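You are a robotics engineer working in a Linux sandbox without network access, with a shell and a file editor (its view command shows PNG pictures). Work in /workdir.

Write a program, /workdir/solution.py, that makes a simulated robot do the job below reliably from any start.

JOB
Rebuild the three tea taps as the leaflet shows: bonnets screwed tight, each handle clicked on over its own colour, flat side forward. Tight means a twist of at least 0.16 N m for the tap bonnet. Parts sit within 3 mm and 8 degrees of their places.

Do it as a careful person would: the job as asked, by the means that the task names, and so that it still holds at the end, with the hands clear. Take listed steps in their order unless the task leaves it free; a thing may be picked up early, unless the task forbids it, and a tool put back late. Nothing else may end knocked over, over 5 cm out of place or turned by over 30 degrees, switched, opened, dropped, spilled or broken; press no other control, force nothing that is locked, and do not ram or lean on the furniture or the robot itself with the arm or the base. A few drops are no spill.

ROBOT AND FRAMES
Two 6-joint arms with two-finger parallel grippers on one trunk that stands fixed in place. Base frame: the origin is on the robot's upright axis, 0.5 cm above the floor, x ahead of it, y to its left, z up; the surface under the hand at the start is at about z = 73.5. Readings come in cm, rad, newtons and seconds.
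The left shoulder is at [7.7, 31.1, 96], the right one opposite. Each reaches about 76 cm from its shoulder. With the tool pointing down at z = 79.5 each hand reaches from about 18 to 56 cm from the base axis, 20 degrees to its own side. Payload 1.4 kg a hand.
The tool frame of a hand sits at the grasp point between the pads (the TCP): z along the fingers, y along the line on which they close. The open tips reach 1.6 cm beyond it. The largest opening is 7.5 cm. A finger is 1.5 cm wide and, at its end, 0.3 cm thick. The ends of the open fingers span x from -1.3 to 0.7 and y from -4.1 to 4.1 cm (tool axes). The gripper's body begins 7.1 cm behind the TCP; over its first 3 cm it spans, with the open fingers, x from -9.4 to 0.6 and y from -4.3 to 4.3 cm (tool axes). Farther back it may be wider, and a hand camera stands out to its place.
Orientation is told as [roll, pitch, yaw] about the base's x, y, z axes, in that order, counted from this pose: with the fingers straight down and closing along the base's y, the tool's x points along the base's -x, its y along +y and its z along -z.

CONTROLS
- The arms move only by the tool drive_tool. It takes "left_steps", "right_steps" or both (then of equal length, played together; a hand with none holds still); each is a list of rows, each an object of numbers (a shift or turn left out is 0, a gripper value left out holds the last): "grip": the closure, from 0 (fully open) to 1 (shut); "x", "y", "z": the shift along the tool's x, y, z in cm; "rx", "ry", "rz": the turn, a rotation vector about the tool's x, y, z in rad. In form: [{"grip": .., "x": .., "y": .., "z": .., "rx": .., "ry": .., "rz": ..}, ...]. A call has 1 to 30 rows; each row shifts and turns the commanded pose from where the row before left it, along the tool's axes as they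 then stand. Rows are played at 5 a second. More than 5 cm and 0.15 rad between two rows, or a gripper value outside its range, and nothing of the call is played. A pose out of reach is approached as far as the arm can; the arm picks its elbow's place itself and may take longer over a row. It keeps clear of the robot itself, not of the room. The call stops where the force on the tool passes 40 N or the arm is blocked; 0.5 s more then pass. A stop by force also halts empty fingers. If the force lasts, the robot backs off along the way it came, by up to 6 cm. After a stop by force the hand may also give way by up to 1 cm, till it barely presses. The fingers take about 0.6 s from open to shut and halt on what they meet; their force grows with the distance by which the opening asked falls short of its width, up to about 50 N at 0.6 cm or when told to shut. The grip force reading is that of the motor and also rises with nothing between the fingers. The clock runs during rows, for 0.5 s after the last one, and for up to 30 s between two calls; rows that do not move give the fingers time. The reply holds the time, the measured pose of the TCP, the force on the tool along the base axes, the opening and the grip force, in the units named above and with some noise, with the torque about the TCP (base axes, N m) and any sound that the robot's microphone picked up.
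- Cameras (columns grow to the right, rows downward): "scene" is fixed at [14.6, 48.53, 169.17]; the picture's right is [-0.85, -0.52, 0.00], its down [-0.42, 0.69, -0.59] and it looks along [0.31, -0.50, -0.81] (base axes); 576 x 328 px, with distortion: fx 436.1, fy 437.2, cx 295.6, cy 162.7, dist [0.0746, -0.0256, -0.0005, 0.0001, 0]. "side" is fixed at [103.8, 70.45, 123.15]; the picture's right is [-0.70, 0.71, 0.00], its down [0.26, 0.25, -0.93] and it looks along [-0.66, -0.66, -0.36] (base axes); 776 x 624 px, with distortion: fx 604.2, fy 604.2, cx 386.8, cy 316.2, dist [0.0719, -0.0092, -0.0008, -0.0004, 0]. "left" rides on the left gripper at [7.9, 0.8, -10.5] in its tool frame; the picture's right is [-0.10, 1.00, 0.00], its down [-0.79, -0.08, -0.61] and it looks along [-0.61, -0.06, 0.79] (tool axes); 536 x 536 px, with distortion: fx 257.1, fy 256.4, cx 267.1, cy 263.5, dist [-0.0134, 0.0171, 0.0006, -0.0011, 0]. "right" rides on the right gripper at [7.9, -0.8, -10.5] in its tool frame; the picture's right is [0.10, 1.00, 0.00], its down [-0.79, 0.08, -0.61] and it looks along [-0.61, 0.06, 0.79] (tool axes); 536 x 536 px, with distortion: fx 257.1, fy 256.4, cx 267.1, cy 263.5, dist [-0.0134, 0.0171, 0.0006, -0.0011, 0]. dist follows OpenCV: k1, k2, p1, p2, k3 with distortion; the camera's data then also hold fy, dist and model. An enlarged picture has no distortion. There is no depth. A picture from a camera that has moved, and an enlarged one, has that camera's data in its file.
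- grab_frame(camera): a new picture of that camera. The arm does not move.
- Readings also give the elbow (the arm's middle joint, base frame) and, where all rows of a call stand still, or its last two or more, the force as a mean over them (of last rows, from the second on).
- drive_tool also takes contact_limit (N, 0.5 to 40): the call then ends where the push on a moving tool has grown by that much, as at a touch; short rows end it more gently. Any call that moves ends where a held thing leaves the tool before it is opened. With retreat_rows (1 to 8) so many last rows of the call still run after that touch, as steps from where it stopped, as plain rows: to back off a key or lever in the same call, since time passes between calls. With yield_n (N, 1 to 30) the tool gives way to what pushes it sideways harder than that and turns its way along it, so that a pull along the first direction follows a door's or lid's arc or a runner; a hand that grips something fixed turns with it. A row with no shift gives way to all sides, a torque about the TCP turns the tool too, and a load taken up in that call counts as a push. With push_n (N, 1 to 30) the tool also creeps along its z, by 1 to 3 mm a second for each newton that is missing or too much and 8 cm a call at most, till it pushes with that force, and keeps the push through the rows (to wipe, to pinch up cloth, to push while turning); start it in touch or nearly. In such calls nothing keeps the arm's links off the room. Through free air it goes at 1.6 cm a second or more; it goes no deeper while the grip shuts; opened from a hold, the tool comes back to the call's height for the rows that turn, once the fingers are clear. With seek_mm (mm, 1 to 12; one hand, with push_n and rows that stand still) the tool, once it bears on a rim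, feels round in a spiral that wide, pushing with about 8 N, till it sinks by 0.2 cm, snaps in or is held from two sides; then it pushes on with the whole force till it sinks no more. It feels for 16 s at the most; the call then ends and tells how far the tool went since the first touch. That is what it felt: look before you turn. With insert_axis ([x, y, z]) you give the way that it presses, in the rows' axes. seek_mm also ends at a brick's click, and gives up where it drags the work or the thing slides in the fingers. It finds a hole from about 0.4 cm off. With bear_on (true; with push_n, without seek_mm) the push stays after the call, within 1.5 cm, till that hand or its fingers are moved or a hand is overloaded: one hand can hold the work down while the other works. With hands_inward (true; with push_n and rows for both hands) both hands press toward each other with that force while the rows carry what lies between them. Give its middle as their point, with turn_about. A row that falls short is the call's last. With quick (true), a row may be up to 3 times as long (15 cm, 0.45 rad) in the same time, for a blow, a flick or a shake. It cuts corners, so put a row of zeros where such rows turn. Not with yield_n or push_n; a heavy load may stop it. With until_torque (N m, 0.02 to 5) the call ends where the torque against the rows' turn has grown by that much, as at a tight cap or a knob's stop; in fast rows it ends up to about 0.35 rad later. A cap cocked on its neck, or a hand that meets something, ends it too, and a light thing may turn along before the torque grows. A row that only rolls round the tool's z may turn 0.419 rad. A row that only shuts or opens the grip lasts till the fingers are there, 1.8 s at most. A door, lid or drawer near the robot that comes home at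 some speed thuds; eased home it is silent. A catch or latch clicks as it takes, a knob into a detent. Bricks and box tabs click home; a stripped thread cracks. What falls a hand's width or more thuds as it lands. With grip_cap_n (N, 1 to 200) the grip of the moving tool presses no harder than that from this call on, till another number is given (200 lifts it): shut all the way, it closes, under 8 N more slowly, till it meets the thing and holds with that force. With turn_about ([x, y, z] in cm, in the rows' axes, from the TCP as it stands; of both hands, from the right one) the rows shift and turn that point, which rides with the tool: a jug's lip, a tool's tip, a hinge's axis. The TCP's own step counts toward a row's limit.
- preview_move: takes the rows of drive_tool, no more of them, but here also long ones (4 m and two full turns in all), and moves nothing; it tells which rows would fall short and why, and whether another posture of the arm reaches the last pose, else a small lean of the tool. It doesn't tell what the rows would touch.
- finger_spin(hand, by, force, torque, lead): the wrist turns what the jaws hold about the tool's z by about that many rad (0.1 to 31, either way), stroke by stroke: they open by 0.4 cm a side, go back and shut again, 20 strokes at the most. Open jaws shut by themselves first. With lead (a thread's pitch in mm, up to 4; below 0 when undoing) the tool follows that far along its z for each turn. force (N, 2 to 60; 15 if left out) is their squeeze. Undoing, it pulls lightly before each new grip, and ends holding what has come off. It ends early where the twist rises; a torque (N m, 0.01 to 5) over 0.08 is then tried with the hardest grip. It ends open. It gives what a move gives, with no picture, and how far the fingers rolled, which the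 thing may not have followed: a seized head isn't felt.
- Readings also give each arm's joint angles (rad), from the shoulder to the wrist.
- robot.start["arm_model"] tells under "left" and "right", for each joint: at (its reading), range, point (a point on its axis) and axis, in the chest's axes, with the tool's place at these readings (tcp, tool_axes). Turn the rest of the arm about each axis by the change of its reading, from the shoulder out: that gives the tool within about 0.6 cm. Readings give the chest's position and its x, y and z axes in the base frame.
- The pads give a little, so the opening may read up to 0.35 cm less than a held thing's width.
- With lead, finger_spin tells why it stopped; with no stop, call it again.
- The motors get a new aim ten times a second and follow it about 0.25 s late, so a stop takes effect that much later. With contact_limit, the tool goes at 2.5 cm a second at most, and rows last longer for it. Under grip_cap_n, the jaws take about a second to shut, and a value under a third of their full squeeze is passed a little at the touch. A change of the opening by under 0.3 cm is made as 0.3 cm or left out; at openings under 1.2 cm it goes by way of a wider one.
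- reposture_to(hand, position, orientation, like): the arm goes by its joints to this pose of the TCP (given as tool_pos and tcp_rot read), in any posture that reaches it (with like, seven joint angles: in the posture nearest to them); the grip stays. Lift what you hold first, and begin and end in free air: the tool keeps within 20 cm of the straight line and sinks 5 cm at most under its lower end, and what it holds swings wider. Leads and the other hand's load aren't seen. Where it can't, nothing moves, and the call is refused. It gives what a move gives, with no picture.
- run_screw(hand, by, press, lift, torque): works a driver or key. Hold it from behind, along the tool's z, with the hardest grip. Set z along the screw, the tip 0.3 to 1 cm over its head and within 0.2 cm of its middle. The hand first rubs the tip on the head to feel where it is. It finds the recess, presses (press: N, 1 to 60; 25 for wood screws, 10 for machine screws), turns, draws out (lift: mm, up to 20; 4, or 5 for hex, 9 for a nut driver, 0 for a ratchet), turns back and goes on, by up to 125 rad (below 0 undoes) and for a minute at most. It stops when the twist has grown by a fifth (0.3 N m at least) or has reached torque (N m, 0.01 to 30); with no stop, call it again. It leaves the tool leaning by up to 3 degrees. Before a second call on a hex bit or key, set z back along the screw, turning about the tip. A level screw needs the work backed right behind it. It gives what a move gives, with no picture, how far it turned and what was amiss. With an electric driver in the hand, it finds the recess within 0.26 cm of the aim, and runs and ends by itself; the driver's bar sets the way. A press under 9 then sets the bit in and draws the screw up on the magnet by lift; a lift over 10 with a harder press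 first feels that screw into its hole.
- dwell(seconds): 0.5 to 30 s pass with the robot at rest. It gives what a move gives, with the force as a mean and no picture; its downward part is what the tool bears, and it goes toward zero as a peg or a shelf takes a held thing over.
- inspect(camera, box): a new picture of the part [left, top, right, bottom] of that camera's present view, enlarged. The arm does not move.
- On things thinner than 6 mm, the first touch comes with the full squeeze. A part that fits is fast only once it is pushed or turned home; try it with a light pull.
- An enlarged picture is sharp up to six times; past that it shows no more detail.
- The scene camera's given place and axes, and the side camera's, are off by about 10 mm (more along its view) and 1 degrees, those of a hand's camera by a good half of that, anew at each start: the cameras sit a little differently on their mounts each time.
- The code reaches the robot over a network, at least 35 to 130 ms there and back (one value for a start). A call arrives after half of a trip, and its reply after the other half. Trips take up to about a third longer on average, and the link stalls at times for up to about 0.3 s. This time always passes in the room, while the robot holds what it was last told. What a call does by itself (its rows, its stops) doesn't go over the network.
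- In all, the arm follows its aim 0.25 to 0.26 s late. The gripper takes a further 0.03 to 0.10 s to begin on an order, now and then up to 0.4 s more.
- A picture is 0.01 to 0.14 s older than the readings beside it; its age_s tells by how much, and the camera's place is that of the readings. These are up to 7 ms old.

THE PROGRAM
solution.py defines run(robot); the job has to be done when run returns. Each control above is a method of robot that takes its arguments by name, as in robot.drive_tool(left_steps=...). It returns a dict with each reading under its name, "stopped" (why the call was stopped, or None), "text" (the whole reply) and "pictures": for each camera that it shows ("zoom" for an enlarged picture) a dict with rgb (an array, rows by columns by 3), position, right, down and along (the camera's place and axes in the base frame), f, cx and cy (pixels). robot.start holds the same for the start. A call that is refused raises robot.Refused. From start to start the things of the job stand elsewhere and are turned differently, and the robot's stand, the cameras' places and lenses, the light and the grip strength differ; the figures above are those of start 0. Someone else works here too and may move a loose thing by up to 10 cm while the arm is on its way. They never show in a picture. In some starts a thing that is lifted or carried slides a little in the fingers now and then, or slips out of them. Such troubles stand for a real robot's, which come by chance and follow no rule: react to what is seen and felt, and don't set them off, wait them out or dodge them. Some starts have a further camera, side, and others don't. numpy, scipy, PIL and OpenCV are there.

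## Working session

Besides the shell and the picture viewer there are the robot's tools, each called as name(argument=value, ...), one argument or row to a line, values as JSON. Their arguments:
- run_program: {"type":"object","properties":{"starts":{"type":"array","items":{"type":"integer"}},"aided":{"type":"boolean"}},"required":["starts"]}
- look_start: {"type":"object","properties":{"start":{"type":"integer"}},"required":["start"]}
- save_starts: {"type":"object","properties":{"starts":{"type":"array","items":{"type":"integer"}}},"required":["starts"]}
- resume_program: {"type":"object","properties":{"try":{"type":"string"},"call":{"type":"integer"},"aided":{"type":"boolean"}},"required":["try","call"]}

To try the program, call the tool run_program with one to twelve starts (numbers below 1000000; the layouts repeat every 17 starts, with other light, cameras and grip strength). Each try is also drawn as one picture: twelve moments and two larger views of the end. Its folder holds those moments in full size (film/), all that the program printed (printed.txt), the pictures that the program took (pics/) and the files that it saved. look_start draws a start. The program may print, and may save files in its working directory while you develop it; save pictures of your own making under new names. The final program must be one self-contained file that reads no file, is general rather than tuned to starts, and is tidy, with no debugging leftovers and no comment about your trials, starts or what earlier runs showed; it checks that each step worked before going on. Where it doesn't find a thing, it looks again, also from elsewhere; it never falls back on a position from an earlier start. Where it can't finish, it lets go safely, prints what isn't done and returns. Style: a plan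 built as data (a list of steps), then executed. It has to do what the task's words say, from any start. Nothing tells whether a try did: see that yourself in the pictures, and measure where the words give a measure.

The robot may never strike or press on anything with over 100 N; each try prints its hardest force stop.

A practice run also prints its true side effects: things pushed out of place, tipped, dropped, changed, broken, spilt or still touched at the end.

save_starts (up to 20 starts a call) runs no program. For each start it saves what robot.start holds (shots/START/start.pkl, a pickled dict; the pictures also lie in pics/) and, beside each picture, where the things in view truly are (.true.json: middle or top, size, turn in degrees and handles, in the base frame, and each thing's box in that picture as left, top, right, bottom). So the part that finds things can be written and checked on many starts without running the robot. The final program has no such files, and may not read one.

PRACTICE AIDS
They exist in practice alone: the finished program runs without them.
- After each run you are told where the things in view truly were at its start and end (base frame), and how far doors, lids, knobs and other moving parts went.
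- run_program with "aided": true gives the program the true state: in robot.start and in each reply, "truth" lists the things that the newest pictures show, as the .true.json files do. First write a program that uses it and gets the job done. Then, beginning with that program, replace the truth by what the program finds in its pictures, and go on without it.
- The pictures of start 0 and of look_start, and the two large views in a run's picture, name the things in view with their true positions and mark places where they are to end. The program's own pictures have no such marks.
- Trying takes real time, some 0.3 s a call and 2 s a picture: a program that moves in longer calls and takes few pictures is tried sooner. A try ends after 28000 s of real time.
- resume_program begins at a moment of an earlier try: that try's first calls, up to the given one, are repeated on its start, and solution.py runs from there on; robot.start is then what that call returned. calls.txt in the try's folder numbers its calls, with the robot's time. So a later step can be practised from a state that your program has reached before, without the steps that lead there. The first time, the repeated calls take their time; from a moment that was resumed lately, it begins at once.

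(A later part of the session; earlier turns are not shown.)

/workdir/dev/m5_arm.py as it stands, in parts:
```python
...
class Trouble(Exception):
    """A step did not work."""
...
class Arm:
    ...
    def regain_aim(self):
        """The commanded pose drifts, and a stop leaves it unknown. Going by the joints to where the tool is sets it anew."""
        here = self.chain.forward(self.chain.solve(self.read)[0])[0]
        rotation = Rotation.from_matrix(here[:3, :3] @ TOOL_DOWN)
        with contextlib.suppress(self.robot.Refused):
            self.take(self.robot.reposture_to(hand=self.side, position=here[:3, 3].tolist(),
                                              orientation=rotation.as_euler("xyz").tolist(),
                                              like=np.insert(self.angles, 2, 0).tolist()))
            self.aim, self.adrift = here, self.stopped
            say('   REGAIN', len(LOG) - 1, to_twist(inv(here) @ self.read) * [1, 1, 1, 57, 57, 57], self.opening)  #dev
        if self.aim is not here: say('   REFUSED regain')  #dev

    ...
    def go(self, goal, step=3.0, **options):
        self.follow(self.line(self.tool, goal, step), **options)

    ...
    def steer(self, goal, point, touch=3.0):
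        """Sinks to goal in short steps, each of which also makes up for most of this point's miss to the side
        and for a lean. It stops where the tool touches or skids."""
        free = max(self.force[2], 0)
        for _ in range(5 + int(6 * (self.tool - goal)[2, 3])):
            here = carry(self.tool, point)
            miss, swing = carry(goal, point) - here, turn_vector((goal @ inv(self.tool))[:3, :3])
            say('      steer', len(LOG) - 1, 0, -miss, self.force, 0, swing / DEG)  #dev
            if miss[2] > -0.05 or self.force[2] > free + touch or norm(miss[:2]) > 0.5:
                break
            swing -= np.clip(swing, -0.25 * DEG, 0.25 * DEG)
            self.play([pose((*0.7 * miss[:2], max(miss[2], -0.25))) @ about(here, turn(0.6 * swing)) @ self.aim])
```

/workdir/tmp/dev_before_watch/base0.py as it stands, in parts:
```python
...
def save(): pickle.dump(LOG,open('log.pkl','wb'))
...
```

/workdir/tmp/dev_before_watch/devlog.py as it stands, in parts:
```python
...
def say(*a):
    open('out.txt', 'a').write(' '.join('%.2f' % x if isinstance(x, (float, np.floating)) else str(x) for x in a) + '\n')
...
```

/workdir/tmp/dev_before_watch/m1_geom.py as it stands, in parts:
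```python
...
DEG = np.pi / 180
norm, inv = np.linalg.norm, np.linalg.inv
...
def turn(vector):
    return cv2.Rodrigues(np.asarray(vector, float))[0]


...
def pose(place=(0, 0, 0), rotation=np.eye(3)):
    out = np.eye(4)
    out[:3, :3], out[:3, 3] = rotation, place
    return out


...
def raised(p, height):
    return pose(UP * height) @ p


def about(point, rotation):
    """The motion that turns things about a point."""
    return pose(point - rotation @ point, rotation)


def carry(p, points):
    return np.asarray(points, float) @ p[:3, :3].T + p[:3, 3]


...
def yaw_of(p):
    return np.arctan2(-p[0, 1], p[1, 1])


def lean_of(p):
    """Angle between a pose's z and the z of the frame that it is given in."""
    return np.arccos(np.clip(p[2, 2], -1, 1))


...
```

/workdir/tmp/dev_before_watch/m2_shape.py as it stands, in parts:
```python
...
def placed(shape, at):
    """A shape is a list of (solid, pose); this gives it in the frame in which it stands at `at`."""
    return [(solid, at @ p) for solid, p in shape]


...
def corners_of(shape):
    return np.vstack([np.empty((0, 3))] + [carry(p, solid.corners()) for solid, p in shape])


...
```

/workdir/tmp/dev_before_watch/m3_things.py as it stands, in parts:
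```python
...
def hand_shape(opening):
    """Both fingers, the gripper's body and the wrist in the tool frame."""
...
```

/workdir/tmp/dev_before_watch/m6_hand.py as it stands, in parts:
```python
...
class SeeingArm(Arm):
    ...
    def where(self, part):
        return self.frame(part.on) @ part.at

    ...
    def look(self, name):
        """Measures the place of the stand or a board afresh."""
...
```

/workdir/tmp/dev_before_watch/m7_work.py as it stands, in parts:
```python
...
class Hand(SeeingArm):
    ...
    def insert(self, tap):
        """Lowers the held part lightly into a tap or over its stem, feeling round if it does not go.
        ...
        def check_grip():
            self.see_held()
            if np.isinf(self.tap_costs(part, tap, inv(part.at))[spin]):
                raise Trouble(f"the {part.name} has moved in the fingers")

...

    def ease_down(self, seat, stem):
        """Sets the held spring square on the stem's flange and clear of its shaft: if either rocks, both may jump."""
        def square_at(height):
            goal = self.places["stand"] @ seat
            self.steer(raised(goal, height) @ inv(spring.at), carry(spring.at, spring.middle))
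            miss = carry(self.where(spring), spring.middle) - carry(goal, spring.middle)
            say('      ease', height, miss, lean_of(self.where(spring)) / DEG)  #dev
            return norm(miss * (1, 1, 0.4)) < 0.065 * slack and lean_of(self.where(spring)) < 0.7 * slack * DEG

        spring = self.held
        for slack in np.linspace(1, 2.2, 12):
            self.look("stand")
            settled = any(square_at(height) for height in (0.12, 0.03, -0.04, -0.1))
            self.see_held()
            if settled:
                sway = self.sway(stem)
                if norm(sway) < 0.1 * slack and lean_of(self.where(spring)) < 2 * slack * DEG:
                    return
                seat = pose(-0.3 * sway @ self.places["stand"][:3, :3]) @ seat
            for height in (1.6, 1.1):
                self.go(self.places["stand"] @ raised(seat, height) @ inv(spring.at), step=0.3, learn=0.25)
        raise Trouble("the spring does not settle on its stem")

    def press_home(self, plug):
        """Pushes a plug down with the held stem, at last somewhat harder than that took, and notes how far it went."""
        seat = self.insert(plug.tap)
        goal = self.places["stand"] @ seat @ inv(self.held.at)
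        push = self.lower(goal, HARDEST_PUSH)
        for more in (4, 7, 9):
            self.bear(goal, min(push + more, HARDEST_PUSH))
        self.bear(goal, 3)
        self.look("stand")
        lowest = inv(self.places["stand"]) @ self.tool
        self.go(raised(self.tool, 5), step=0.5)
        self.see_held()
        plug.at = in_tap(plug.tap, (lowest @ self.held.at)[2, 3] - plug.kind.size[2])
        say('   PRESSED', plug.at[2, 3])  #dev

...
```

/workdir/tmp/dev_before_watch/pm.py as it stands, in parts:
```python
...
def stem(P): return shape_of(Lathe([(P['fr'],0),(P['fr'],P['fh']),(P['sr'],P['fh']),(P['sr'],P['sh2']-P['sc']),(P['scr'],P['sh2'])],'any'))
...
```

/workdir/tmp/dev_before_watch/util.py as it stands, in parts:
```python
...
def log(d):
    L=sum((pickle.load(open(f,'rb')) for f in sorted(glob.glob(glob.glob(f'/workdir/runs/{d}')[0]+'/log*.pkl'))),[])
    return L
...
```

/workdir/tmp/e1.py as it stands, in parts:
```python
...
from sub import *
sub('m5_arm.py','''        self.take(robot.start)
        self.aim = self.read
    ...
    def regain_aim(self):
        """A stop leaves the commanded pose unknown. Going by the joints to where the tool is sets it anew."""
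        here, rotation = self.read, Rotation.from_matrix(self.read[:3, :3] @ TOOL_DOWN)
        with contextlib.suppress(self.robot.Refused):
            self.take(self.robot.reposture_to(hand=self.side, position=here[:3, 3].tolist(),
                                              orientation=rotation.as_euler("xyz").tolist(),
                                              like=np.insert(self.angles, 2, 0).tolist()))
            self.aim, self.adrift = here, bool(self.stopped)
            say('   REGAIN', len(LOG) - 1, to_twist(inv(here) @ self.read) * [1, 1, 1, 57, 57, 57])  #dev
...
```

```bash
cd /workdir; for s in 360 361 363; do echo == $s; grep -E "ease|SWAY|STEP .*spring|examine .*spring (left|right)" runs/042_start$s/out.txt | cut -c1-170 | head -60; done
```

```text
== 360
STEP 10 call 445 fit spring green attempt 0
   examine 462 spring left 0.51 285 moved [-0.12  0.12 -0.02] [0.37 0.1  0.15] alt 0 TRUE [50.5, -5.7, 90.5] tilt 1 yaw -133.0 d [ 0.5  0.2 -0.3]
   examine 468 spring left 0.50 294 moved [-0.03  0.03  0.02] [ 0.16 -0.04  0.08] alt 0 TRUE [51.4, -5.7, 89.0] tilt 1 yaw -133.0 d [ 0.4  0.1 -0.3]
   examine 487 spring left 0.40 266 moved [-0.01  0.02  0.02] [-0.82 -0.55  0.16] alt 0 TRUE [51.3, -5.7, 85.0] tilt 1 yaw -134.0 d [ 0.4  0.1 -0.4]
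      ease 0.12 [-0.12  0.19 -0.06] 0.60
      ease 0.03 [-0.12  0.19 -0.06] 0.60
      ease -0.04 [-0.12  0.19 -0.06] 0.60
      ease -0.10 [-0.12  0.19 -0.06] 0.60
   examine 491 spring left 0.43 227 moved [-0.01  0.01  0.02] [-0.39 -0.61  0.03] alt 0 TRUE [51.2, -5.6, 83.9] tilt 0 yaw -134.0 d [ 0.4  0.1 -0.3]
      ease 0.12 [-0.04  0.01 -0.01] 0.07
   examine 500 spring left 0.43 162 moved [ 0.06  0.04 -0.04] [ 1.02  0.35 -0.16] alt 0 TRUE [51.3, -5.8, 83.9] tilt 1 yaw -133.0 d [ 0.4  0.2 -0.3]
      SWAY 501 [ 0.05  0.02 -0.01] 0.55 TRUE [51.3, -5.8, 84.2] tilt 0 yaw -135.0 d [ 0.4  0.1 -0.3]
STEP 11 call 508 fit spring yellow attempt 0
   examine 528 spring left 0.56 280 moved [-0.    0.01  0.03] [ 0.11 -0.07  0.12] alt 0 TRUE [50.4, 3.7, 90.4] tilt 1 yaw -111.0 d [ 0.2  0.2 -0.3]
   examine 533 spring left 0.54 284 moved [-0.01  0.01  0.01] [ 0.07 -0.03  0.09] alt 0 TRUE [50.2, 3.7, 88.5] tilt 1 yaw -112.0 d [ 0.3  0.1 -0.2]
   examine 551 spring left 0.46 250 moved [ 0.02 -0.01 -0.01] [0.13 0.03 0.05] alt 0 TRUE [50.0, 3.8, 84.9] tilt 0 yaw -112.0 d [ 0.3  0.  -0.3]
      ease 0.12 [ 0.08  0.1  -0.11] 0.09
      ease 0.03 [ 0.08  0.1  -0.11] 0.09
      ease -0.04 [ 0.08  0.1  -0.11] 0.09
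      ease -0.10 [ 0.08  0.1  -0.11] 0.09
   examine 557 spring left 0.47 192 moved [-0.01 -0.01 -0.  ] [-0.16  0.73 -0.07] alt 0 TRUE [50.1, 3.7, 83.9] tilt 1 yaw -112.0 d [ 0.3  0.1 -0.3]
      ease 0.12 [-0.06 -0.02  0.01] 0.40
   examine 567 spring left 0.49 214 moved [ 0.02 -0.02 -0.02] [ 0.36 -0.43 -0.02] alt 0 TRUE [50.0, 3.7, 83.9] tilt 1 yaw -112.0 d [ 0.4  0.1 -0.3]
      SWAY 568 [-0.06 -0.03 -0.  ] 0.00 TRUE [50.1, 3.7, 84.3] tilt 1 yaw -124.0 d [ 0.3  0.1 -0.3]
STEP 12 call 575 fit spring red attempt 0
   examine 602 spring left 0.57 282 moved [-0.09  0.05  0.07] [-0.26 -0.09 -0.06] alt 0 TRUE [49.0, 13.0, 91.0] tilt 1 yaw -103.0 d [ 0.4  0.1 -0.5]
   examine 608 spring left 0.52 283 moved [-0.01  0.   -0.  ] [-0.02  0.25 -0.04] alt 0 TRUE [49.1, 13.2, 88.6] tilt 0 yaw -103.0 d [ 0.3  0.  -0.5]
   examine 624 spring left 0.41 251 moved [ 0.02 -0.    0.01] [ 0.26 -0.8   0.02] alt 0 TRUE [48.9, 13.1, 85.0] tilt 1 yaw -103.0 d [ 0.4  0.  -0.5]
      ease 0.12 [-0.14  0.01  0.07] 0.61
      ease 0.03 [-0.14  0.01  0.07] 0.61
      ease -0.04 [-0.12  0.04 -0.08] 0.42
      ease -0.10 [-0.12  0.04 -0.08] 0.42
   examine 630 spring left 0.44 228 moved [-0.    0.01  0.  ] [-0.1  -0.1  -0.08] alt 0 TRUE [48.8, 13.2, 83.9] tilt 0 yaw -103.0 d [ 0.4  0.1 -0.6]
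      ease 0.12 [-0.04  0.02  0.04] 0.17
   examine 638 spring left 0.46 243 moved [-0.02  0.01  0.01] [ 0.06 -0.07 -0.05] alt 0 TRUE [48.9, 13.1, 84.0] tilt 1 yaw -103.0 d [ 0.3  0.1 -0.5]
      SWAY 639 [ 0.   -0.01 -0.02] 0.34 TRUE [49.0, 13.1, 84.2] tilt 0 yaw -103.0 d [ 0.3  0.1 -0.5]
== 361
STEP 10 call 413 fit spring green attempt 0
   examine 431 spring left 0.53 305 moved [-0.01  0.02  0.12] [-0.11 -0.1  -0.07] alt 0 TRUE [51.9, -4.8, 91.0] tilt 1 yaw -133.0 d [-0.3 -1.2  1.2]
   examine 441 spring left 0.53 306 moved [-0.01  0.02  0.01] [ 0.14 -0.11 -0.13] alt 0 TRUE [51.9, -5.0, 89.5] tilt 0 yaw -133.0 d [-0.3 -1.2  1.2]
   examine 461 spring left 0.43 277 moved [-0.01  0.01  0.01] [-0.57 -0.31 -0.02] alt 0 TRUE [52.0, -5.0, 86.0] tilt 1 yaw -133.0 d [-0.3 -1.1  1.2]
      ease 0.12 [ 0.05 -0.01  0.16] 0.26
      ease 0.03 [ 0.06 -0.02  0.07] 0.25
      ease -0.04 [ 0.11 -0.06 -0.05] 0.46
      ease -0.10 [ 0.11 -0.06 -0.05] 0.46
   examine 472 spring left 0.43 248 moved [-0.01  0.    0.  ] [-0.15 -0.05 -0.18] alt 0 TRUE [52.2, -5.1, 84.7] tilt 0 yaw -133.0 d [-0.4 -1.2  1.2]
      ease 0.12 [-0.11  0.06  0.  ] 0.21
      ease 0.03 [-0.11  0.06  0.  ] 0.21
      ease -0.04 [-0.11  0.06  0.  ] 0.21
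      ease -0.10 [-0.13  0.07 -0.1 ] 0.21
   examine 482 spring left 0.45 248 moved [0.01 0.01 0.  ] [-0.01 -0.52 -0.07] alt 0 TRUE [52.0, -4.9, 84.7] tilt 1 yaw -133.0 d [-0.4 -1.3  1.1]
      ease 0.12 [0.08 0.04 0.09] 0.20
      ease 0.03 [0.1  0.02 0.01] 0.31
      ease -0.04 [ 0.12 -0.    0.01] 0.43
      ease -0.10 [ 0.1   0.02 -0.04] 0.71
   examine 498 spring left 0.42 247 moved [-0.01 -0.    0.  ] [ 0.02  0.47 -0.19] alt 0 TRUE [52.2, -5.1, 84.7] tilt 0 yaw -132.0 d [-0.4 -1.1  1.2]
      ease 0.12 [-0.03 -0.04  0.07] 0.10
   examine 509 spring left 0.43 259 moved [ 0.02 -0.01 -0.01] [ 0.   -0.29 -0.09] alt 0 TRUE [52.0, -5.0, 84.8] tilt 0 yaw -132.0 d [-0.3 -1.3  1.2]
      SWAY 510 [0.04 0.01 0.  ] 0.40 TRUE [52.1, -5.0, 85.1] tilt 0 yaw -128.0 d [-0.4 -1.3  1.1]
STEP 11 call 517 fit spring yellow attempt 0
STEP 11 call 523 fit spring yellow attempt 1
   examine 555 spring left 0.54 308 moved [-0.15  0.12  0.12] [-0.48 -1.19 -0.88] alt 0 TRUE [50.6, 4.1, 90.5] tilt 2 yaw -132.0 d [-0.1 -1.   1.2]
   examine 562 spring left 0.52 309 moved [ 0. -0. -0.] [-0.02 -0.09  0.59] alt 0 TRUE [50.9, 4.4, 89.1] tilt 0 yaw -131.0 d [-0.2 -1.   1. ]
   examine 577 spring left 0.42 112 moved [ 0.14 -0.1  -0.06] [-0.32 -1.31 -0.34] alt 0 TRUE [51.0, 4.4, 85.8] tilt 0 yaw -131.0 d [-0.  -1.1  0.9]
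      ease 0.12 [-0.06 -0.1  -0.17] 0.13
      ease 0.03 [-0.06 -0.1  -0.17] 0.13
      ease -0.04 [-0.06 -0.1  -0.17] 0.13
      ease -0.10 [-0.06 -0.1  -0.17] 0.13
   examine 582 spring left 0.44 203 moved [-0.14  0.11  0.08] [2.01 0.97 0.34] alt 0 TRUE [50.8, 4.5, 84.7] tilt 1 yaw -131.0 d [-0.2 -1.1  1. ]
      ease 0.12 [-0.1   0.05 -0.05] 0.52
      ease 0.03 [-0.1   0.05 -0.05] 0.52
      ease -0.04 [-0.1   0.05 -0.05] 0.52
      ease -0.10 [ 0.15 -0.08 -0.01] 0.41
   examine 594 spring left 0.42 57 moved [ 0.    0.01 -0.01] [-2.1   0.49  0.06] alt 0 TRUE [51.1, 4.4, 84.7] tilt 2 yaw -131.0 d [-0.2 -1.   1.1]
      ease 0.12 [-0.05  0.07  0.14] 0.47
      ease 0.03 [-0.04  0.01 -0.04] 0.47
   examine 603 spring left 0.43 182 moved [ 0.01 -0.02 -0.  ] [ 2.27  0.44 -0.29] alt 0 TRUE [50.9, 4.5, 84.8] tilt 0 yaw -132.0 d [-0.2 -1.1  1. ]
      SWAY 604 [-0.02  0.05 -0.02] 0.35 TRUE [51.0, 4.5, 85.1] tilt 0 yaw -126.0 d [-0.2 -1.   0.9]
      ease 0.12 [0.08 0.03 0.13] 0.20
      ease 0.03 [ 0.12 -0.    0.06] 0.17
      ease -0.04 [ 0.11 -0.   -0.05] 0.19
      ease -0.10 [ 0.11 -0.   -0.05] 0.19
   examine 616 spring left 0.38 75 moved [-0.03  0.07 -0.8 ] [ 2.61  3.54 -0.3 ] alt 5 TRUE [51.1, 4.4, 84.7] tilt 2 yaw -131.0 d [-0.3 -0.9  0.3]
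      ease 0.12 [-0.12  0.03  0.16] 0.42
      ease 0.03 [-0.11  0.    0.08] 0.42
      ease -0.04 [-0.14  0.01 -0.17] 0.65
      ease -0.10 [-0.14  0.01 -0.17] 0.65
   examine 624 spring left 0.29 272 moved [-0.1   0.06  0.63] [ 3.66  6.21 -0.6 ] alt 3 TRUE [50.9, 4.4, 85.4] tilt 5 yaw -131.0 d [-0.4 -0.8  1. ]
      ease 0.12 [-0.05  0.03 -0.1 ] 0.70
   examine 631 spring left 0.45 191 moved [-0.01 -0.01  0.19] [-5.41 -7.52 -0.43] alt 0 TRUE [51.0, 4.5, 84.8] tilt 8 yaw -133.0 d [-0.4 -0.9  1.4]
      SWAY 632 [ 0.1   0.05 -0.02] 0.80 TRUE [51.0, 4.5, 85.1] tilt 1 yaw -129.0 d [-0.3 -1.   1.3]
      ease 0.12 [-0.12  0.06  0.09] 0.26
      ease 0.03 [-0.14  0.08 -0.01] 0.35
      ease -0.04 [-0.14  0.08 -0.01] 0.35
      ease -0.10 [-0.15  0.08 -0.15] 0.48
   examine 643 spring left 0.45 234 moved [-0.11  0.08  0.07] [-1.14 -1.42 -1.82] alt 0 TRUE [50.9, 4.5, 84.7] tilt 1 yaw -133.0 d [-0.4 -0.9  1.2]
      ease 0.12 [-0.   -0.03  0.14] 0.39
== 363
STEP 10 call 492 fit spring green attempt 0
   examine 510 spring left 0.55 305 moved [-0.01  0.03  0.1 ] [ 0.36 -0.46 -0.06] alt 0 TRUE [49.0, -9.4, 89.8] tilt 1 yaw -138.0 d [-0.3 -1.   0.8]
   examine 515 spring left 0.56 308 moved [-0.    0.01  0.  ] [ 0.01 -0.13  0.02] alt 0 TRUE [49.1, -9.7, 88.1] tilt 0 yaw -138.0 d [-0.3 -1.   0.9]
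   examine 537 spring left 0.44 281 moved [-0.01  0.01  0.01] [-0.22 -0.18 -0.06] alt 0 TRUE [49.1, -9.5, 84.4] tilt 0 yaw -138.0 d [-0.4 -1.   0.7]
      ease 0.12 [-0.04  0.06  0.13] 0.35
      ease 0.03 [ 0.02 -0.01 -0.03] 0.35
   examine 543 spring left 0.50 102 moved [-0.    0.   -0.01] [-0.14 -0.06 -0.03] alt 0 TRUE [49.1, -9.6, 83.4] tilt 1 yaw -138.0 d [-0.3 -1.   0.7]
      SWAY 544 [ 0.03  0.01 -0.03] 0.36 TRUE [49.1, -9.5, 83.7] tilt 0 yaw -106.0 d [-0.3 -1.1  0.6]
STEP 11 call 551 fit spring yellow attempt 0
   examine 570 spring left 0.55 301 moved [-0.03  0.04  0.05] [-0.35 -0.1  -0.02] alt 0 TRUE [48.4, -0.5, 90.1] tilt 1 yaw -127.0 d [-0.1 -0.9  0.6]
   examine 577 spring left 0.52 296 moved [-0.01  0.01  0.01] [-0.   -0.06 -0.06] alt 0 TRUE [48.7, 0.0, 88.0] tilt 0 yaw -127.0 d [-0.1 -0.9  0.6]
   examine 594 spring left 0.42 272 moved [-0.02  0.02  0.02] [-0.25 -0.21  0.06] alt 0 TRUE [48.7, -0.1, 84.5] tilt 0 yaw -127.0 d [-0.2 -0.9  0.6]
      ease 0.12 [0.03 0.04 0.16] 0.33
      ease 0.03 [ 0.1  -0.01  0.01] 0.50
      ease -0.04 [ 0.1  -0.01  0.01] 0.50
      ease -0.10 [ 0.1  -0.07 -0.05] 0.68
   examine 605 spring left 0.46 70 moved [ 0.03 -0.01 -0.  ] [-0.67 -0.83 -0.02] alt 0 TRUE [48.7, -0.2, 83.3] tilt 0 yaw -127.0 d [-0.1 -0.9  0.6]
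      ease 0.12 [-0.04  0.19  0.13] 0.53
      ease 0.03 [-0.01  0.11 -0.04] 0.65
      ease -0.04 [-0.01  0.11 -0.04] 0.65
      ease -0.10 [ 0.15 -0.13 -0.07] 0.17
   examine 615 spring left 0.50 41 moved [ 0.01 -0.    0.01] [-0.68 -0.51  0.04] alt 0 TRUE [48.7, -0.3, 83.4] tilt 2 yaw -127.0 d [-0.2 -0.9  0.5]
      ease 0.12 [-0.06  0.12  0.01] 0.20
      ease 0.03 [-0.06  0.12  0.01] 0.20
      ease -0.04 [-0.06  0.12  0.01] 0.20
      ease -0.10 [-0.03  0.11 -0.06] 0.22
   examine 626 spring left 0.40 249 moved [-0.02  0.01 -0.  ] [ 1.95  1.19 -0.01] alt 0 TRUE [48.5, 0.0, 83.4] tilt 3 yaw -126.0 d [-0.1 -1.   0.5]
      ease 0.12 [-0.04 -0.08  0.14] 0.38
      ease 0.03 [-0.06 -0.06  0.08] 0.40
      ease -0.04 [-0.02 -0.11 -0.08] 0.50
      ease -0.10 [-0.02 -0.11 -0.08] 0.50
   examine 640 spring left 0.46 119 moved [-0.    0.02 -0.  ] [-0.49  0.18  0.  ] alt 0 TRUE [48.6, -0.3, 83.3] tilt 1 yaw -127.0 d [-0.2 -0.9  0.6]
      ease 0.12 [-0.04  0.    0.13] 0.36
   examine 648 spring left 0.42 233 moved [-0.04  0.02  0.03] [ 0.03  0.05 -0.01] alt 0 TRUE [48.6, -0.2, 83.5] tilt 1 yaw -126.0 d [-0.3 -0.8  0.6]
      SWAY 649 [ 0.02 -0.1  -0.02] 0.35 TRUE [48.5, -0.1, 83.7] tilt 1 yaw -120.0 d [-0.1 -1.   0.5]
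STEP 11 call 656 fit spring yellow attempt 1
STEP 11 call 729 fit spring yellow attempt 2
STEP 11 call 1130 fit spring yellow attempt 3
STEP 11 call 1136 fit spring yellow attempt 4
STEP 11 call 1142 fit spring yellow attempt 5
STEP 12 call 1162 fit spring red attempt 0
   examine 1583 spring left 0.52 304 moved [-0.04  0.04  0.02] [0.39 0.37 0.  ] alt 0 TRUE [47.9, 9.5, 89.8] tilt 1 yaw -137.0 d [ 0.  -0.7  0.6]
   examine 1589 spring left 0.55 305 moved [-0.02  0.02  0.01] [-0.16 -0.24 -0.03] alt 0 TRUE [48.1, 9.4, 88.0] tilt 1 yaw -137.0 d [ 0.  -0.7  0.5]
   examine 1604 spring left 0.43 272 moved [-0.03  0.02  0.02] [ 0.03 -0.3  -0.02] alt 0 TRUE [48.1, 9.4, 84.6] tilt 0 yaw -137.0 d [-0.  -0.7  0.5]
      ease 0.12 [-0.01 -0.03  0.12] 0.50
   examine 1611 spring left 0.41 258 moved [-0.02  0.02  0.02] [-0.27 -0.38 -0.1 ] alt 0 TRUE [48.1, 9.4, 83.5] tilt 0 yaw -137.0 d [-0.  -0.7  0.5]
      SWAY 1612 [ 0.  0. -0.] 0.41 TRUE [48.1, 9.4, 83.7] tilt 0 yaw -108.0 d [-0.  -0.7  0.4]
```

```bash
cd /workdir; export OMP_NUM_THREADS=1; cat > tmp/q.py <<'E'
import sys;sys.path.insert(0,'/workdir/dev')
from v import *
import pickle
R=[]
for d in sorted(sum([glob.glob('/workdir/runs/'+g) for g in sys.argv[1:]],[])):
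    L=log(d.split('/')[-1]);TR=lambda k:(L[k].get('truth') or L[k].get('r',{}).get('truth') or [])
    p=None
    for i,e in enumerate(L):
        if e['kind']=='pic': p=e; continue
        if p is None or e['kind']!='move' or e['side']!=p['side']: continue
        at=[a_ for n,on,a_,_ in p['parts'] if on==e['side'] and n=='spring']
        if not at or not 1.3<e['r'][e['side']+'_grip_width']<1.6: continue
        nxt=next((x for x in L[i:] if x['kind']=='pic'),None)
        if nxt is None: continue
        at=[a_ for n,on,a_,_ in nxt['parts'] if on==e['side'] and n=='spring']
        if not at: continue
        bel=inv(nxt['places']['stand'])@e['read']@e['skew']@at[0]
        if bel[2,3]>10.2 or bel[2,3]<8.5 or abs(bel[0,3])>1: continue
        pad=carry(e['read']@e['skew'],(-.1,0,1.25))
        def tr(k,n):
            X=[t for t in TR(k) if n in t['name'] and norm((pad-t['centre'])*(1,1,.5))<2.5];return X[0] if X else None
        a,b=tr(i,'spring'),tr(i,'stem')
        if not(a and b): continue
        prev=next(x for x in L[i-1::-1] if x['kind']=='move')
        if (e['aim']-prev['aim'])[2,3]>0: continue
        R.append((bel[2,3]-9.36,a['centre'][2]-b['centre'][2]+.3,e['r'][e['side']+'_ft_force'][2],b['tilt'],(e['aim']-prev['aim'])[2,3],(e['read']-prev['read'])[2,3],norm((e['read']-prev['read'])[:2,3])))
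R=np.array(R);np.save('/workdir/tmp/steps.npy',R);print(len(R))
for g in np.arange(-.1,.75,.1):
    G=R[abs(R[:,1]-g)<.05]
    if len(G): print('gap %.1f n %d  bz %.2f+-%.2f  fz'%(g,len(G),G[:,0].mean(),G[:,0].std()),np.percentile(G[:,2],[5,25,50,75,95]).round(1),'tilt>=1 %.2f >=2 %.2f'%((G[:,3]>=1).mean(),(G[:,3]>=2).mean()))
for z in np.arange(-.25,.3,.05):
    G=R[abs(R[:,0]-z)<.025]
    if len(G): print('bz %.2f n %d gap<=0 %.2f  >=.2 %.2f fz'%(z,len(G),(G[:,1]<.05).mean(),(G[:,1]>.15).mean()),np.percentile(G[:,2],[5,25,50,75,95]).round(1),'tilt>=1 %.2f >=2 %.2f'%((G[:,3]>=1).mean(),(G[:,3]>=2).mean()))
for s in np.arange(-.3,0,.05):
    G=R[(abs(R[:,4]-s)<.025)&(R[:,1]>.05)]
    if len(G): print('step %.2f n %d'%(s,len(G)),np.percentile(G[:,5],[5,25,50,75,95]).round(2),'lat',np.percentile(G[:,6],[25,50,75,95]).round(2))
E
python3 tmp/q.py '040*' '041*' '042*'
```

```text
1251
gap -0.1 n 34  bz -0.07+-0.04  fz [-0.3  0.   0.8  2.3  4. ] tilt>=1 0.21 >=2 0.00
gap 0.0 n 204  bz -0.04+-0.06  fz [-0.4  0.2  0.8  1.7  4.1] tilt>=1 0.21 >=2 0.08
gap 0.1 n 165  bz 0.06+-0.07  fz [-0.4  0.2  0.5  0.8  1.4] tilt>=1 0.28 >=2 0.17
gap 0.2 n 133  bz 0.14+-0.07  fz [-0.6  0.   0.4  0.7  1.2] tilt>=1 0.20 >=2 0.11
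gap 0.3 n 122  bz 0.23+-0.08  fz [-0.6  0.   0.4  0.8  1.3] tilt>=1 0.16 >=2 0.09
gap 0.4 n 104  bz 0.31+-0.10  fz [-0.6  0.   0.3  0.7  1.3] tilt>=1 0.28 >=2 0.18
gap 0.5 n 109  bz 0.43+-0.10  fz [-0.4  0.2  0.5  0.9  1.5] tilt>=1 0.19 >=2 0.17
gap 0.6 n 118  bz 0.51+-0.11  fz [-0.4  0.1  0.4  0.8  1.2] tilt>=1 0.23 >=2 0.10
gap 0.7 n 90  bz 0.63+-0.11  fz [-0.6 -0.1  0.3  0.7  1.3] tilt>=1 0.19 >=2 0.08
bz -0.25 n 4 gap<=0 1.00  >=.2 0.00 fz [0.5 0.8 1.  1.8 3.2] tilt>=1 0.50 >=2 0.00
bz -0.20 n 2 gap<=0 1.00  >=.2 0.00 fz [0.2 0.4 0.6 0.7 0.9] tilt>=1 0.50 >=2 0.00
bz -0.15 n 15 gap<=0 0.87  >=.2 0.07 fz [-0.5  0.1  0.6  0.7  1.5] tilt>=1 0.33 >=2 0.27
bz -0.10 n 47 gap<=0 0.89  >=.2 0.02 fz [-0.3  0.2  0.9  1.2  3.1] tilt>=1 0.19 >=2 0.09
bz -0.05 n 111 gap<=0 0.84  >=.2 0.02 fz [-0.2  0.2  1.1  2.4  4.6] tilt>=1 0.32 >=2 0.14
bz -0.00 n 97 gap<=0 0.62  >=.2 0.09 fz [-0.4  0.2  0.6  1.2  3.8] tilt>=1 0.22 >=2 0.10
bz 0.05 n 94 gap<=0 0.19  >=.2 0.23 fz [-0.5  0.1  0.4  0.7  1.1] tilt>=1 0.23 >=2 0.15
bz 0.10 n 74 gap<=0 0.04  >=.2 0.47 fz [-0.5  0.1  0.5  0.8  1. ] tilt>=1 0.34 >=2 0.16
bz 0.15 n 80 gap<=0 0.03  >=.2 0.75 fz [-0.5  0.   0.4  0.8  1.5] tilt>=1 0.21 >=2 0.12
bz 0.20 n 81 gap<=0 0.01  >=.2 0.91 fz [-0.6  0.   0.5  0.8  1.1] tilt>=1 0.12 >=2 0.07
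bz 0.25 n 67 gap<=0 0.00  >=.2 0.97 fz [-0.5  0.1  0.3  0.8  1.3] tilt>=1 0.16 >=2 0.09
step -0.25 n 716 [-0.53 -0.36 -0.25 -0.15 -0.  ] lat [0.03 0.06 0.1  0.21]
step -0.20 n 40 [-0.44 -0.27 -0.15 -0.09 -0.01] lat [0.04 0.09 0.12 0.21]
step -0.15 n 60 [-0.23 -0.13 -0.05 -0.01  0.06] lat [0.01 0.03 0.05 0.16]
step -0.10 n 123 [-0.21 -0.1  -0.05 -0.01  0.04] lat [0.01 0.03 0.05 0.12]
step -0.05 n 71 [-0.19 -0.09 -0.04 -0.01  0.03] lat [0.01 0.02 0.05 0.12]
```

```bash
cd /workdir; cp -r dev tmp/dev_before_land; python3 - <<'E'
import sys; sys.path.insert(0,'dev'); from sub import *
sub('m5_arm.py','''        and for a lean. It stops where the tool touches or skids."""''','''        and for a lean. It stops where the tool skids or touches with this force (N), and tells whether it did."""''',1)
sub('m5_arm.py','''            if miss[2] > -0.05 or self.force[2] > free + touch or norm(miss[:2]) > 0.5:
                break
''','''            if self.force[2] > free + touch or norm(miss[:2]) > 0.5:
                return True
            if miss[2] > -0.05:
                break
''',1)
sub('m5_arm.py','''about(here, turn(0.6 * swing)) @ self.aim])
''','''about(here, turn(0.6 * swing)) @ self.aim])
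        return False
''',1)
sub('m5_arm.py','''"""The commanded pose drifts, and a stop leaves it unknown. Going by the joints to where the tool is sets it anew."""''','''"""A stop leaves the commanded pose unknown. Going by the joints to where the tool is sets it anew."""''',1)
s=open('dev/m7_work.py').read()
a=s.index('    def ease_down(');b=s.index('    def press_home(')
s=s[:a]+'''    def ease_down(self, seat, stem):
        """Sets the held spring lightly and square on the stem's flange, clear of its shaft. If the spring drops or
        the stem rocks when the fingers open, both may jump out of the tap."""
        def goal(height):
            return self.places["stand"] @ raised(seat, height) @ inv(spring.at)

        def miss():
            return carry(self.where(spring), spring.middle) - carry(self.places["stand"] @ seat, spring.middle)

        spring = self.held
        for slack in np.linspace(1, 2.2, 12):
            self.look("stand")
            for height in (0.3, 0.15, 0.02, -0.08):
                if self.steer(goal(height), carry(spring.at, spring.middle), touch=1.5):
                    break
            square = norm(miss()[:2]) < 0.075 * slack and lean_of(self.where(spring)) < 0.8 * slack * DEG
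            say('      ease', height, miss(), lean_of(self.where(spring)) / DEG, self.force[2])  #dev
            self.check_grip(stem.tap, yaw_of(seat))
            if square and miss()[2] < 0.05 * slack:
                sway = self.sway(stem)
                if norm(sway) < 0.1 * slack and lean_of(self.where(spring)) < 2 * slack * DEG:
                    return
                seat = pose(-0.3 * sway @ self.places["stand"][:3, :3]) @ seat
            for height in (1.6, 1.1):
                self.go(goal(height), step=0.3, learn=0.25)
        raise Trouble("the spring does not settle on its stem")

'''+s[b:]
open('dev/m7_work.py','w').write(s)
E
export OMP_NUM_THREADS=1; cat > tmp/q.py <<'E'
import sys;sys.path.insert(0,'/workdir/dev')
from v import *
from m3_things import *
R=[]
for d in sorted(sum([glob.glob('/workdir/runs/'+g) for g in sys.argv[1:]],[])):
    L=log(d.split('/')[-1])
    for i in range(10,len(L)-4):
        e,p=L[i],L[i-1]
        if e['kind']=='move' and p['kind']=='pic' and 1.3<p['w']<1.6 and e['r'][e['side']+'_grip_width']>1.7 and any(n=='spring' and on==e['side'] for n,on,*_ in p['parts']):
            T=inv(p['places']['stand'])@p['read']@p['skew']
            pad=carry(T,(-.1,0,1.25)); low=corners_of(placed(hand_shape(1.5)[2:],T))[:,2].min()
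            R.append((round(pad[1]/9.5),pad[2],low,np.degrees(np.arccos(-T[2,2])),(e['read']-p['read'])[2,3],e['r'][e['side']+'_grip_width']))
R=np.array(R)
for t in(-1,0,1):
    G=R[R[:,0]==t];print(t,len(G))
    for k,n in enumerate(('pad','low','tilt','sink','w')): print('  ',n,np.percentile(G[:,k+1],[0,10,50,90,100]).round(2))
E
python3 tmp/q.py '040*' '041*' '042*'
```

```text
-1 36
   pad [10.68 10.76 10.93 11.05 11.3 ]
   low [ 9.93 10.04 10.2  10.28 10.57]
   tilt [31.83 33.56 41.52 48.08 52.94]
   sink [-0.36 -0.14 -0.01  0.03  0.05]
   w [2.85 2.85 2.87 2.94 2.96]
0 36
   pad [10.45 10.62 10.86 11.1  11.23]
   low [ 9.86  9.93 10.21 10.44 10.58]
   tilt [21.54 24.78 32.42 37.66 45.74]
   sink [-0.2  -0.12 -0.04  0.01  0.06]
   w [1.79 2.84 2.86 2.94 2.96]
1 36
   pad [10.68 10.74 10.91 11.09 11.17]
   low [10.04 10.08 10.25 10.45 10.5 ]
   tilt [14.47 25.37 32.42 37.14 42.5 ]
   sink [-0.3  -0.14 -0.02  0.01  0.08]
   w [2.84 2.85 2.88 2.94 2.95]
```

```bash
cd /workdir; grep -n '!!' runs/045_*/out.txt | grep -v "None" | cut -c1-200 | head -20; cat dev/mv.py; grep -l '!!.*force' runs/04[012]_*/out.txt
```

```text
"""mv.py RUN a b: pad in the stand frame, lead, force, opening"""
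import sys;sys.path.insert(0,'/workdir/dev')
from v import *
L=log(sys.argv[1]);a,b=map(int,sys.argv[2:4]);P={}
for i,e in enumerate(L[:b+1]):
    if e['kind']=='pic': P[e['side']]=e['places'].get('stand');continue
    if i<a: continue
    t=e['read']@e['skew'];r=e['r'];s=e['side']
    print(i,s[0],carry(inv(P[s])@t,(-.1,0,1.25)).round(2),'lead',(e['aim']-e['read'])[:3,3].round(2),'f',r[s+'_ft_force'],'w',r[s+'_grip_width'],(r['stopped'] or '')[:18],r.get('heard') or '')
runs/042_start362/out.txt
```

```bash
cd /workdir; grep -n '!!.*force' runs/045_*/out.txt runs/042_start362/out.txt | cut -c1-200 | head -20
```

```text
runs/045_start361/out.txt:434:   !! 533 627.50 stopped in row 9 (left hand): the force on the tool passed its limit at 40 N (the readings are from after the stop); the commanded pose is now the measur
runs/045_start369/out.txt:676:   !! 806 740.20 stopped in row 8 (left hand): the force on the tool passed its limit at 40 N (the readings are from after the stop); the commanded pose is now the measur
runs/045_start370/out.txt:847:   !! 1006 926.20 stopped in row 5 (left hand): the force on the tool passed its limit at 50 N (the readings are from after the stop); the commanded pose is now the measu
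runs/045_start370/out.txt:849:   !! 1015 945.30 stopped in row 8 (left hand): the force on the tool passed its limit at 47 N (the readings are from after the stop); the commanded pose is now the measu
runs/045_start370/out.txt:851:   !! 1017 947.60 stopped in row 5 (left hand): the force on the tool passed its limit at 51 N (the readings are from after the stop); the commanded pose is now the measu
runs/042_start362/out.txt:424:   !! 489 525.30 stopped in row 4 (left hand): the force on the tool passed its limit at 40 N (the readings are from after the stop); the commanded pose is now the measur
```

```bash
cd /workdir; export OMP_NUM_THREADS=1; python3 dev/mv.py 045_start370 990 1025; echo; python3 dev/mv.py 042_start362 478 496; echo;  python3 dev/mv.py 045_start361 524 545
```

```text
990 l [ 0.12  9.33 10.18] lead [-0.78  0.17 -1.52] f [-0.7, 0.8, 2.6] w 1.46  
995 l [ 0.1   9.34 10.19] lead [-0.75  0.24 -1.55] f [-0.6, 1.1, 3.2] w 1.73  
996 l [ 0.1   9.34 10.19] lead [-0.75  0.24 -1.55] f [-0.4, 2.0, 3.3] w 1.73  
997 l [ 0.22  9.45 10.57] lead [ 0.08 -0.28  4.03] f [15.1, -9.0, -15.1] w 1.77  
1001 l [ 0.17  9.36 10.01] lead [-0.05 -0.13  0.39] f [4.0, -2.0, -4.9] w 1.77  
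1002 l [0.15 9.32 9.97] lead [-0.03 -0.09  0.43] f [4.6, -2.4, -4.4] w 1.77  
1003 l [0.15 9.32 9.97] lead [-0.03 -0.09  0.43] f [4.5, -2.3, -3.9] w 1.77  
1004 l [ 0.18  9.48 10.39] lead [ 0.03 -0.3   5.55] f [19.3, -12.4, -22.9] w 1.84  
1005 l [ 0.22  9.46 10.05] lead [-0.01 -0.27  5.89] f [3.8, -2.3, -4.6] w 1.84  
1006 l [ 0.19  9.49 10.15] lead [-26.07  32.41  12.46] f [0.0, 0.0, 0.2] w 1.9 stopped in row 5 ( 
1007 r [-15.08  -3.88  17.57] lead [0.15 0.05 0.17] f [0.8, 0.7, 0.0] w 7.51  
1008 r [-15.08  -3.88  17.57] lead [0.15 0.05 0.17] f [-0.6, 0.4, -0.4] w 7.51  
1009 r [-15.41  -4.12  22.62] lead [0.37 0.25 0.76] f [-0.3, -0.5, -1.0] w 7.51  
1010 r [-15.39  -4.11  22.59] lead [0.35 0.24 0.79] f [-0.1, -0.5, 0.9] w 7.51  
1011 r [-28.89 -32.92  22.51] lead [-0.3  -0.06 -0.02] f [1.1, 0.9, 0.5] w 7.51  
1012 l [ 0.16  9.5  10.12] lead [-0.03 -0.11  0.19] f [0.8, -1.6, 0.0] w 1.87  
1013 l [ 0.16  9.5  10.12] lead [-0.03 -0.12  0.18] f [2.2, -1.1, -3.0] w 1.9  
1014 l [ 0.16  9.5  10.12] lead [-0.03 -0.12  0.18] f [3.3, -2.2, -2.3] w 1.9  
1015 l [ 0.18  9.49 10.16] lead [ 0.01 -0.12  5.99] f [1.7, 0.5, -1.8] w 1.94 stopped in row 8 ( 
1016 l [ 0.13  9.44 10.08] lead [-0.02 -0.06  0.07] f [0.8, -0.1, -0.4] w 1.94  
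1017 l [ 0.21  9.47 10.18] lead [-26.11  32.47  12.37] f [1.2, 0.9, -1.4] w 1.94 stopped in row 5 ( 
1018 r [-28.78 -32.97  22.52] lead [-0.04  0.01  0.01] f [0.0, -0.2, -0.3] w 7.51  
1019 r [-28.78 -32.97  22.52] lead [-0.04  0.01  0.01] f [-1.0, -1.7, 0.0] w 7.51  
1020 r [-28.52 -33.08  22.87] lead [-0.18  0.04  0.13] f [-1.7, 0.5, -0.2] w 7.51  

478 l [-0.   -9.51 13.24] lead [-0.27 -0.15 -0.92] f [0.9, -0.6, 1.1] w 1.44  
479 l [ 0.01 -9.57 13.01] lead [-0.24 -0.14 -0.93] f [-0.1, -0.2, 0.9] w 1.44  
480 l [ 0.04 -9.6  12.74] lead [-0.23 -0.11 -0.92] f [-0.2, 0.5, 0.5] w 1.44  
481 l [ 0.04 -9.62 12.63] lead [-0.22 -0.07 -1.05] f [0.2, -0.4, 0.2] w 1.44  
482 l [ 0.03 -9.61 12.32] lead [-0.2  -0.05 -0.99] f [-0.2, -0.2, -0.3] w 1.44  
483 l [ 0.06 -9.65 12.13] lead [-0.2   0.   -1.05] f [0.1, 0.1, 1.0] w 1.44  
484 l [-0.04 -9.54 11.82] lead [-0.1  -0.05 -0.87] f [0.6, 0.3, 0.9] w 1.44  
487 l [-0.15 -9.63 10.92] lead [ 0.07 -0.02 -0.23] f [0.9, -1.2, -0.1] w 1.44  
489 l [ 0.2  -9.78 11.38] lead [0.19 0.27 1.88] f [0.4, -0.3, -0.8] w 1.46 stopped in row 4 ( 
490 l [ 0.2  -9.78 11.38] lead [ 0.12  0.13 -0.  ] f [0.1, -0.6, 0.3] w 1.46  
491 l [ 0.05 -9.49 11.62] lead [ 0.35 -0.03  1.25] f [1.8, -2.1, 0.3] w 1.46  
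493 l [ 0.09 -9.61 11.63] lead [ 0.33 -0.04  1.  ] f [3.2, -2.7, -0.2] w 1.46  
494 l [ 0.06 -9.61 11.46] lead [ 0.35 -0.09  0.91] f [0.9, -1.5, 0.5] w 1.46  
495 l [ 0.09 -9.64 11.45] lead [ 0.34 -0.09  0.67] f [2.7, -0.9, -0.3] w 1.46  
496 l [ 0.14 -9.7  11.47] lead [ 0.28 -0.06  0.42] f [3.2, -1.6, -0.1] w 1.46  

524 l [ 1.15 10.09  2.55] lead [ 0.08  1.26 -1.17] f [-4.9, -3.0, 5.4] w 3.33  
525 l [ 1.29 10.18  2.57] lead [-0.04  1.16 -1.18] f [-3.3, -1.0, 4.7] w 6.41  
526 l [ 1.24 10.06  2.58] lead [-0.23  0.09 -1.02] f [-2.8, 1.1, 4.1] w 6.44  
527 l [1.21 9.96 2.58] lead [-0.21  0.18 -1.02] f [-1.8, -0.3, 1.8] w 7.44  
528 l [ 0.95 10.03  6.2 ] lead [ 0.33 -0.23  1.15] f [0.9, 0.7, -1.0] w 7.44  
529 r [-29.24 -39.38  22.24] lead [ 0.1  -0.01  0.08] f [-0.5, 1.0, 0.7] w 7.47  
530 r [-29.24 -39.38  22.24] lead [ 0.1  -0.01  0.08] f [-1.1, 0.4, 0.2] w 7.47  
531 r [-29.24 -39.38  22.24] lead [ 0.1  -0.01  0.08] f [-0.6, 0.0, 0.0] w 7.47  
532 l [0.9  9.96 6.11] lead [ 0.37 -0.16  1.24] f [-0.7, 0.7, -0.2] w 7.44  
533 l [ 1.76 10.86  9.76] lead [-0.56  0.82 -5.44] f [0.1, -0.7, 3.8] w 6.53 stopped in row 9 ( 
534 l [ 1.79 10.85  9.69] lead [-0.12 -0.1  -0.99] f [-1.8, 0.1, 3.9] w 6.53  
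535 l [ 1.72 10.94  9.29] lead [-0.04 -0.18 -0.58] f [0.5, 0.0, 1.1] w 7.5  
536 l [ 1.7  10.98 12.96] lead [ 0.13 -0.23  1.08] f [-0.7, 0.8, -1.6] w 7.5  
537 r [-29.25 -39.38  22.24] lead [ 0.11 -0.01  0.08] f [0.2, 0.4, -0.5] w 7.47  
538 r [-29.25 -39.38  22.24] lead [ 0.11 -0.01  0.08] f [-0.3, -0.4, 0.7] w 7.47  
539 r [-29.25 -39.38  22.24] lead [ 0.11 -0.01  0.08] f [-0.1, -0.8, 0.3] w 7.47  
540 l [ 1.71 10.98 12.96] lead [ 0.12 -0.23  1.08] f [0.8, -0.5, 0.7] w 7.5  
541 l [ 1.34 11.25 10.29] lead [-0.11  0.42 -5.95] f [-6.6, 1.8, 23.9] w 6.29  
543 l [ 1.27 11.3   9.6 ] lead [-0.29  0.33 -8.26] f [-12.1, 4.3, 31.0] w 6.27  
544 l [ 1.27 11.28  9.61] lead [-0.36  0.39 -8.32] f [-13.1, 4.1, 30.8] w 6.27  
545 l [ 1.25 11.3   9.6 ] lead [-0.39  0.42 -8.36] f [-13.7, 5.2, 31.9] w 6.27  
```

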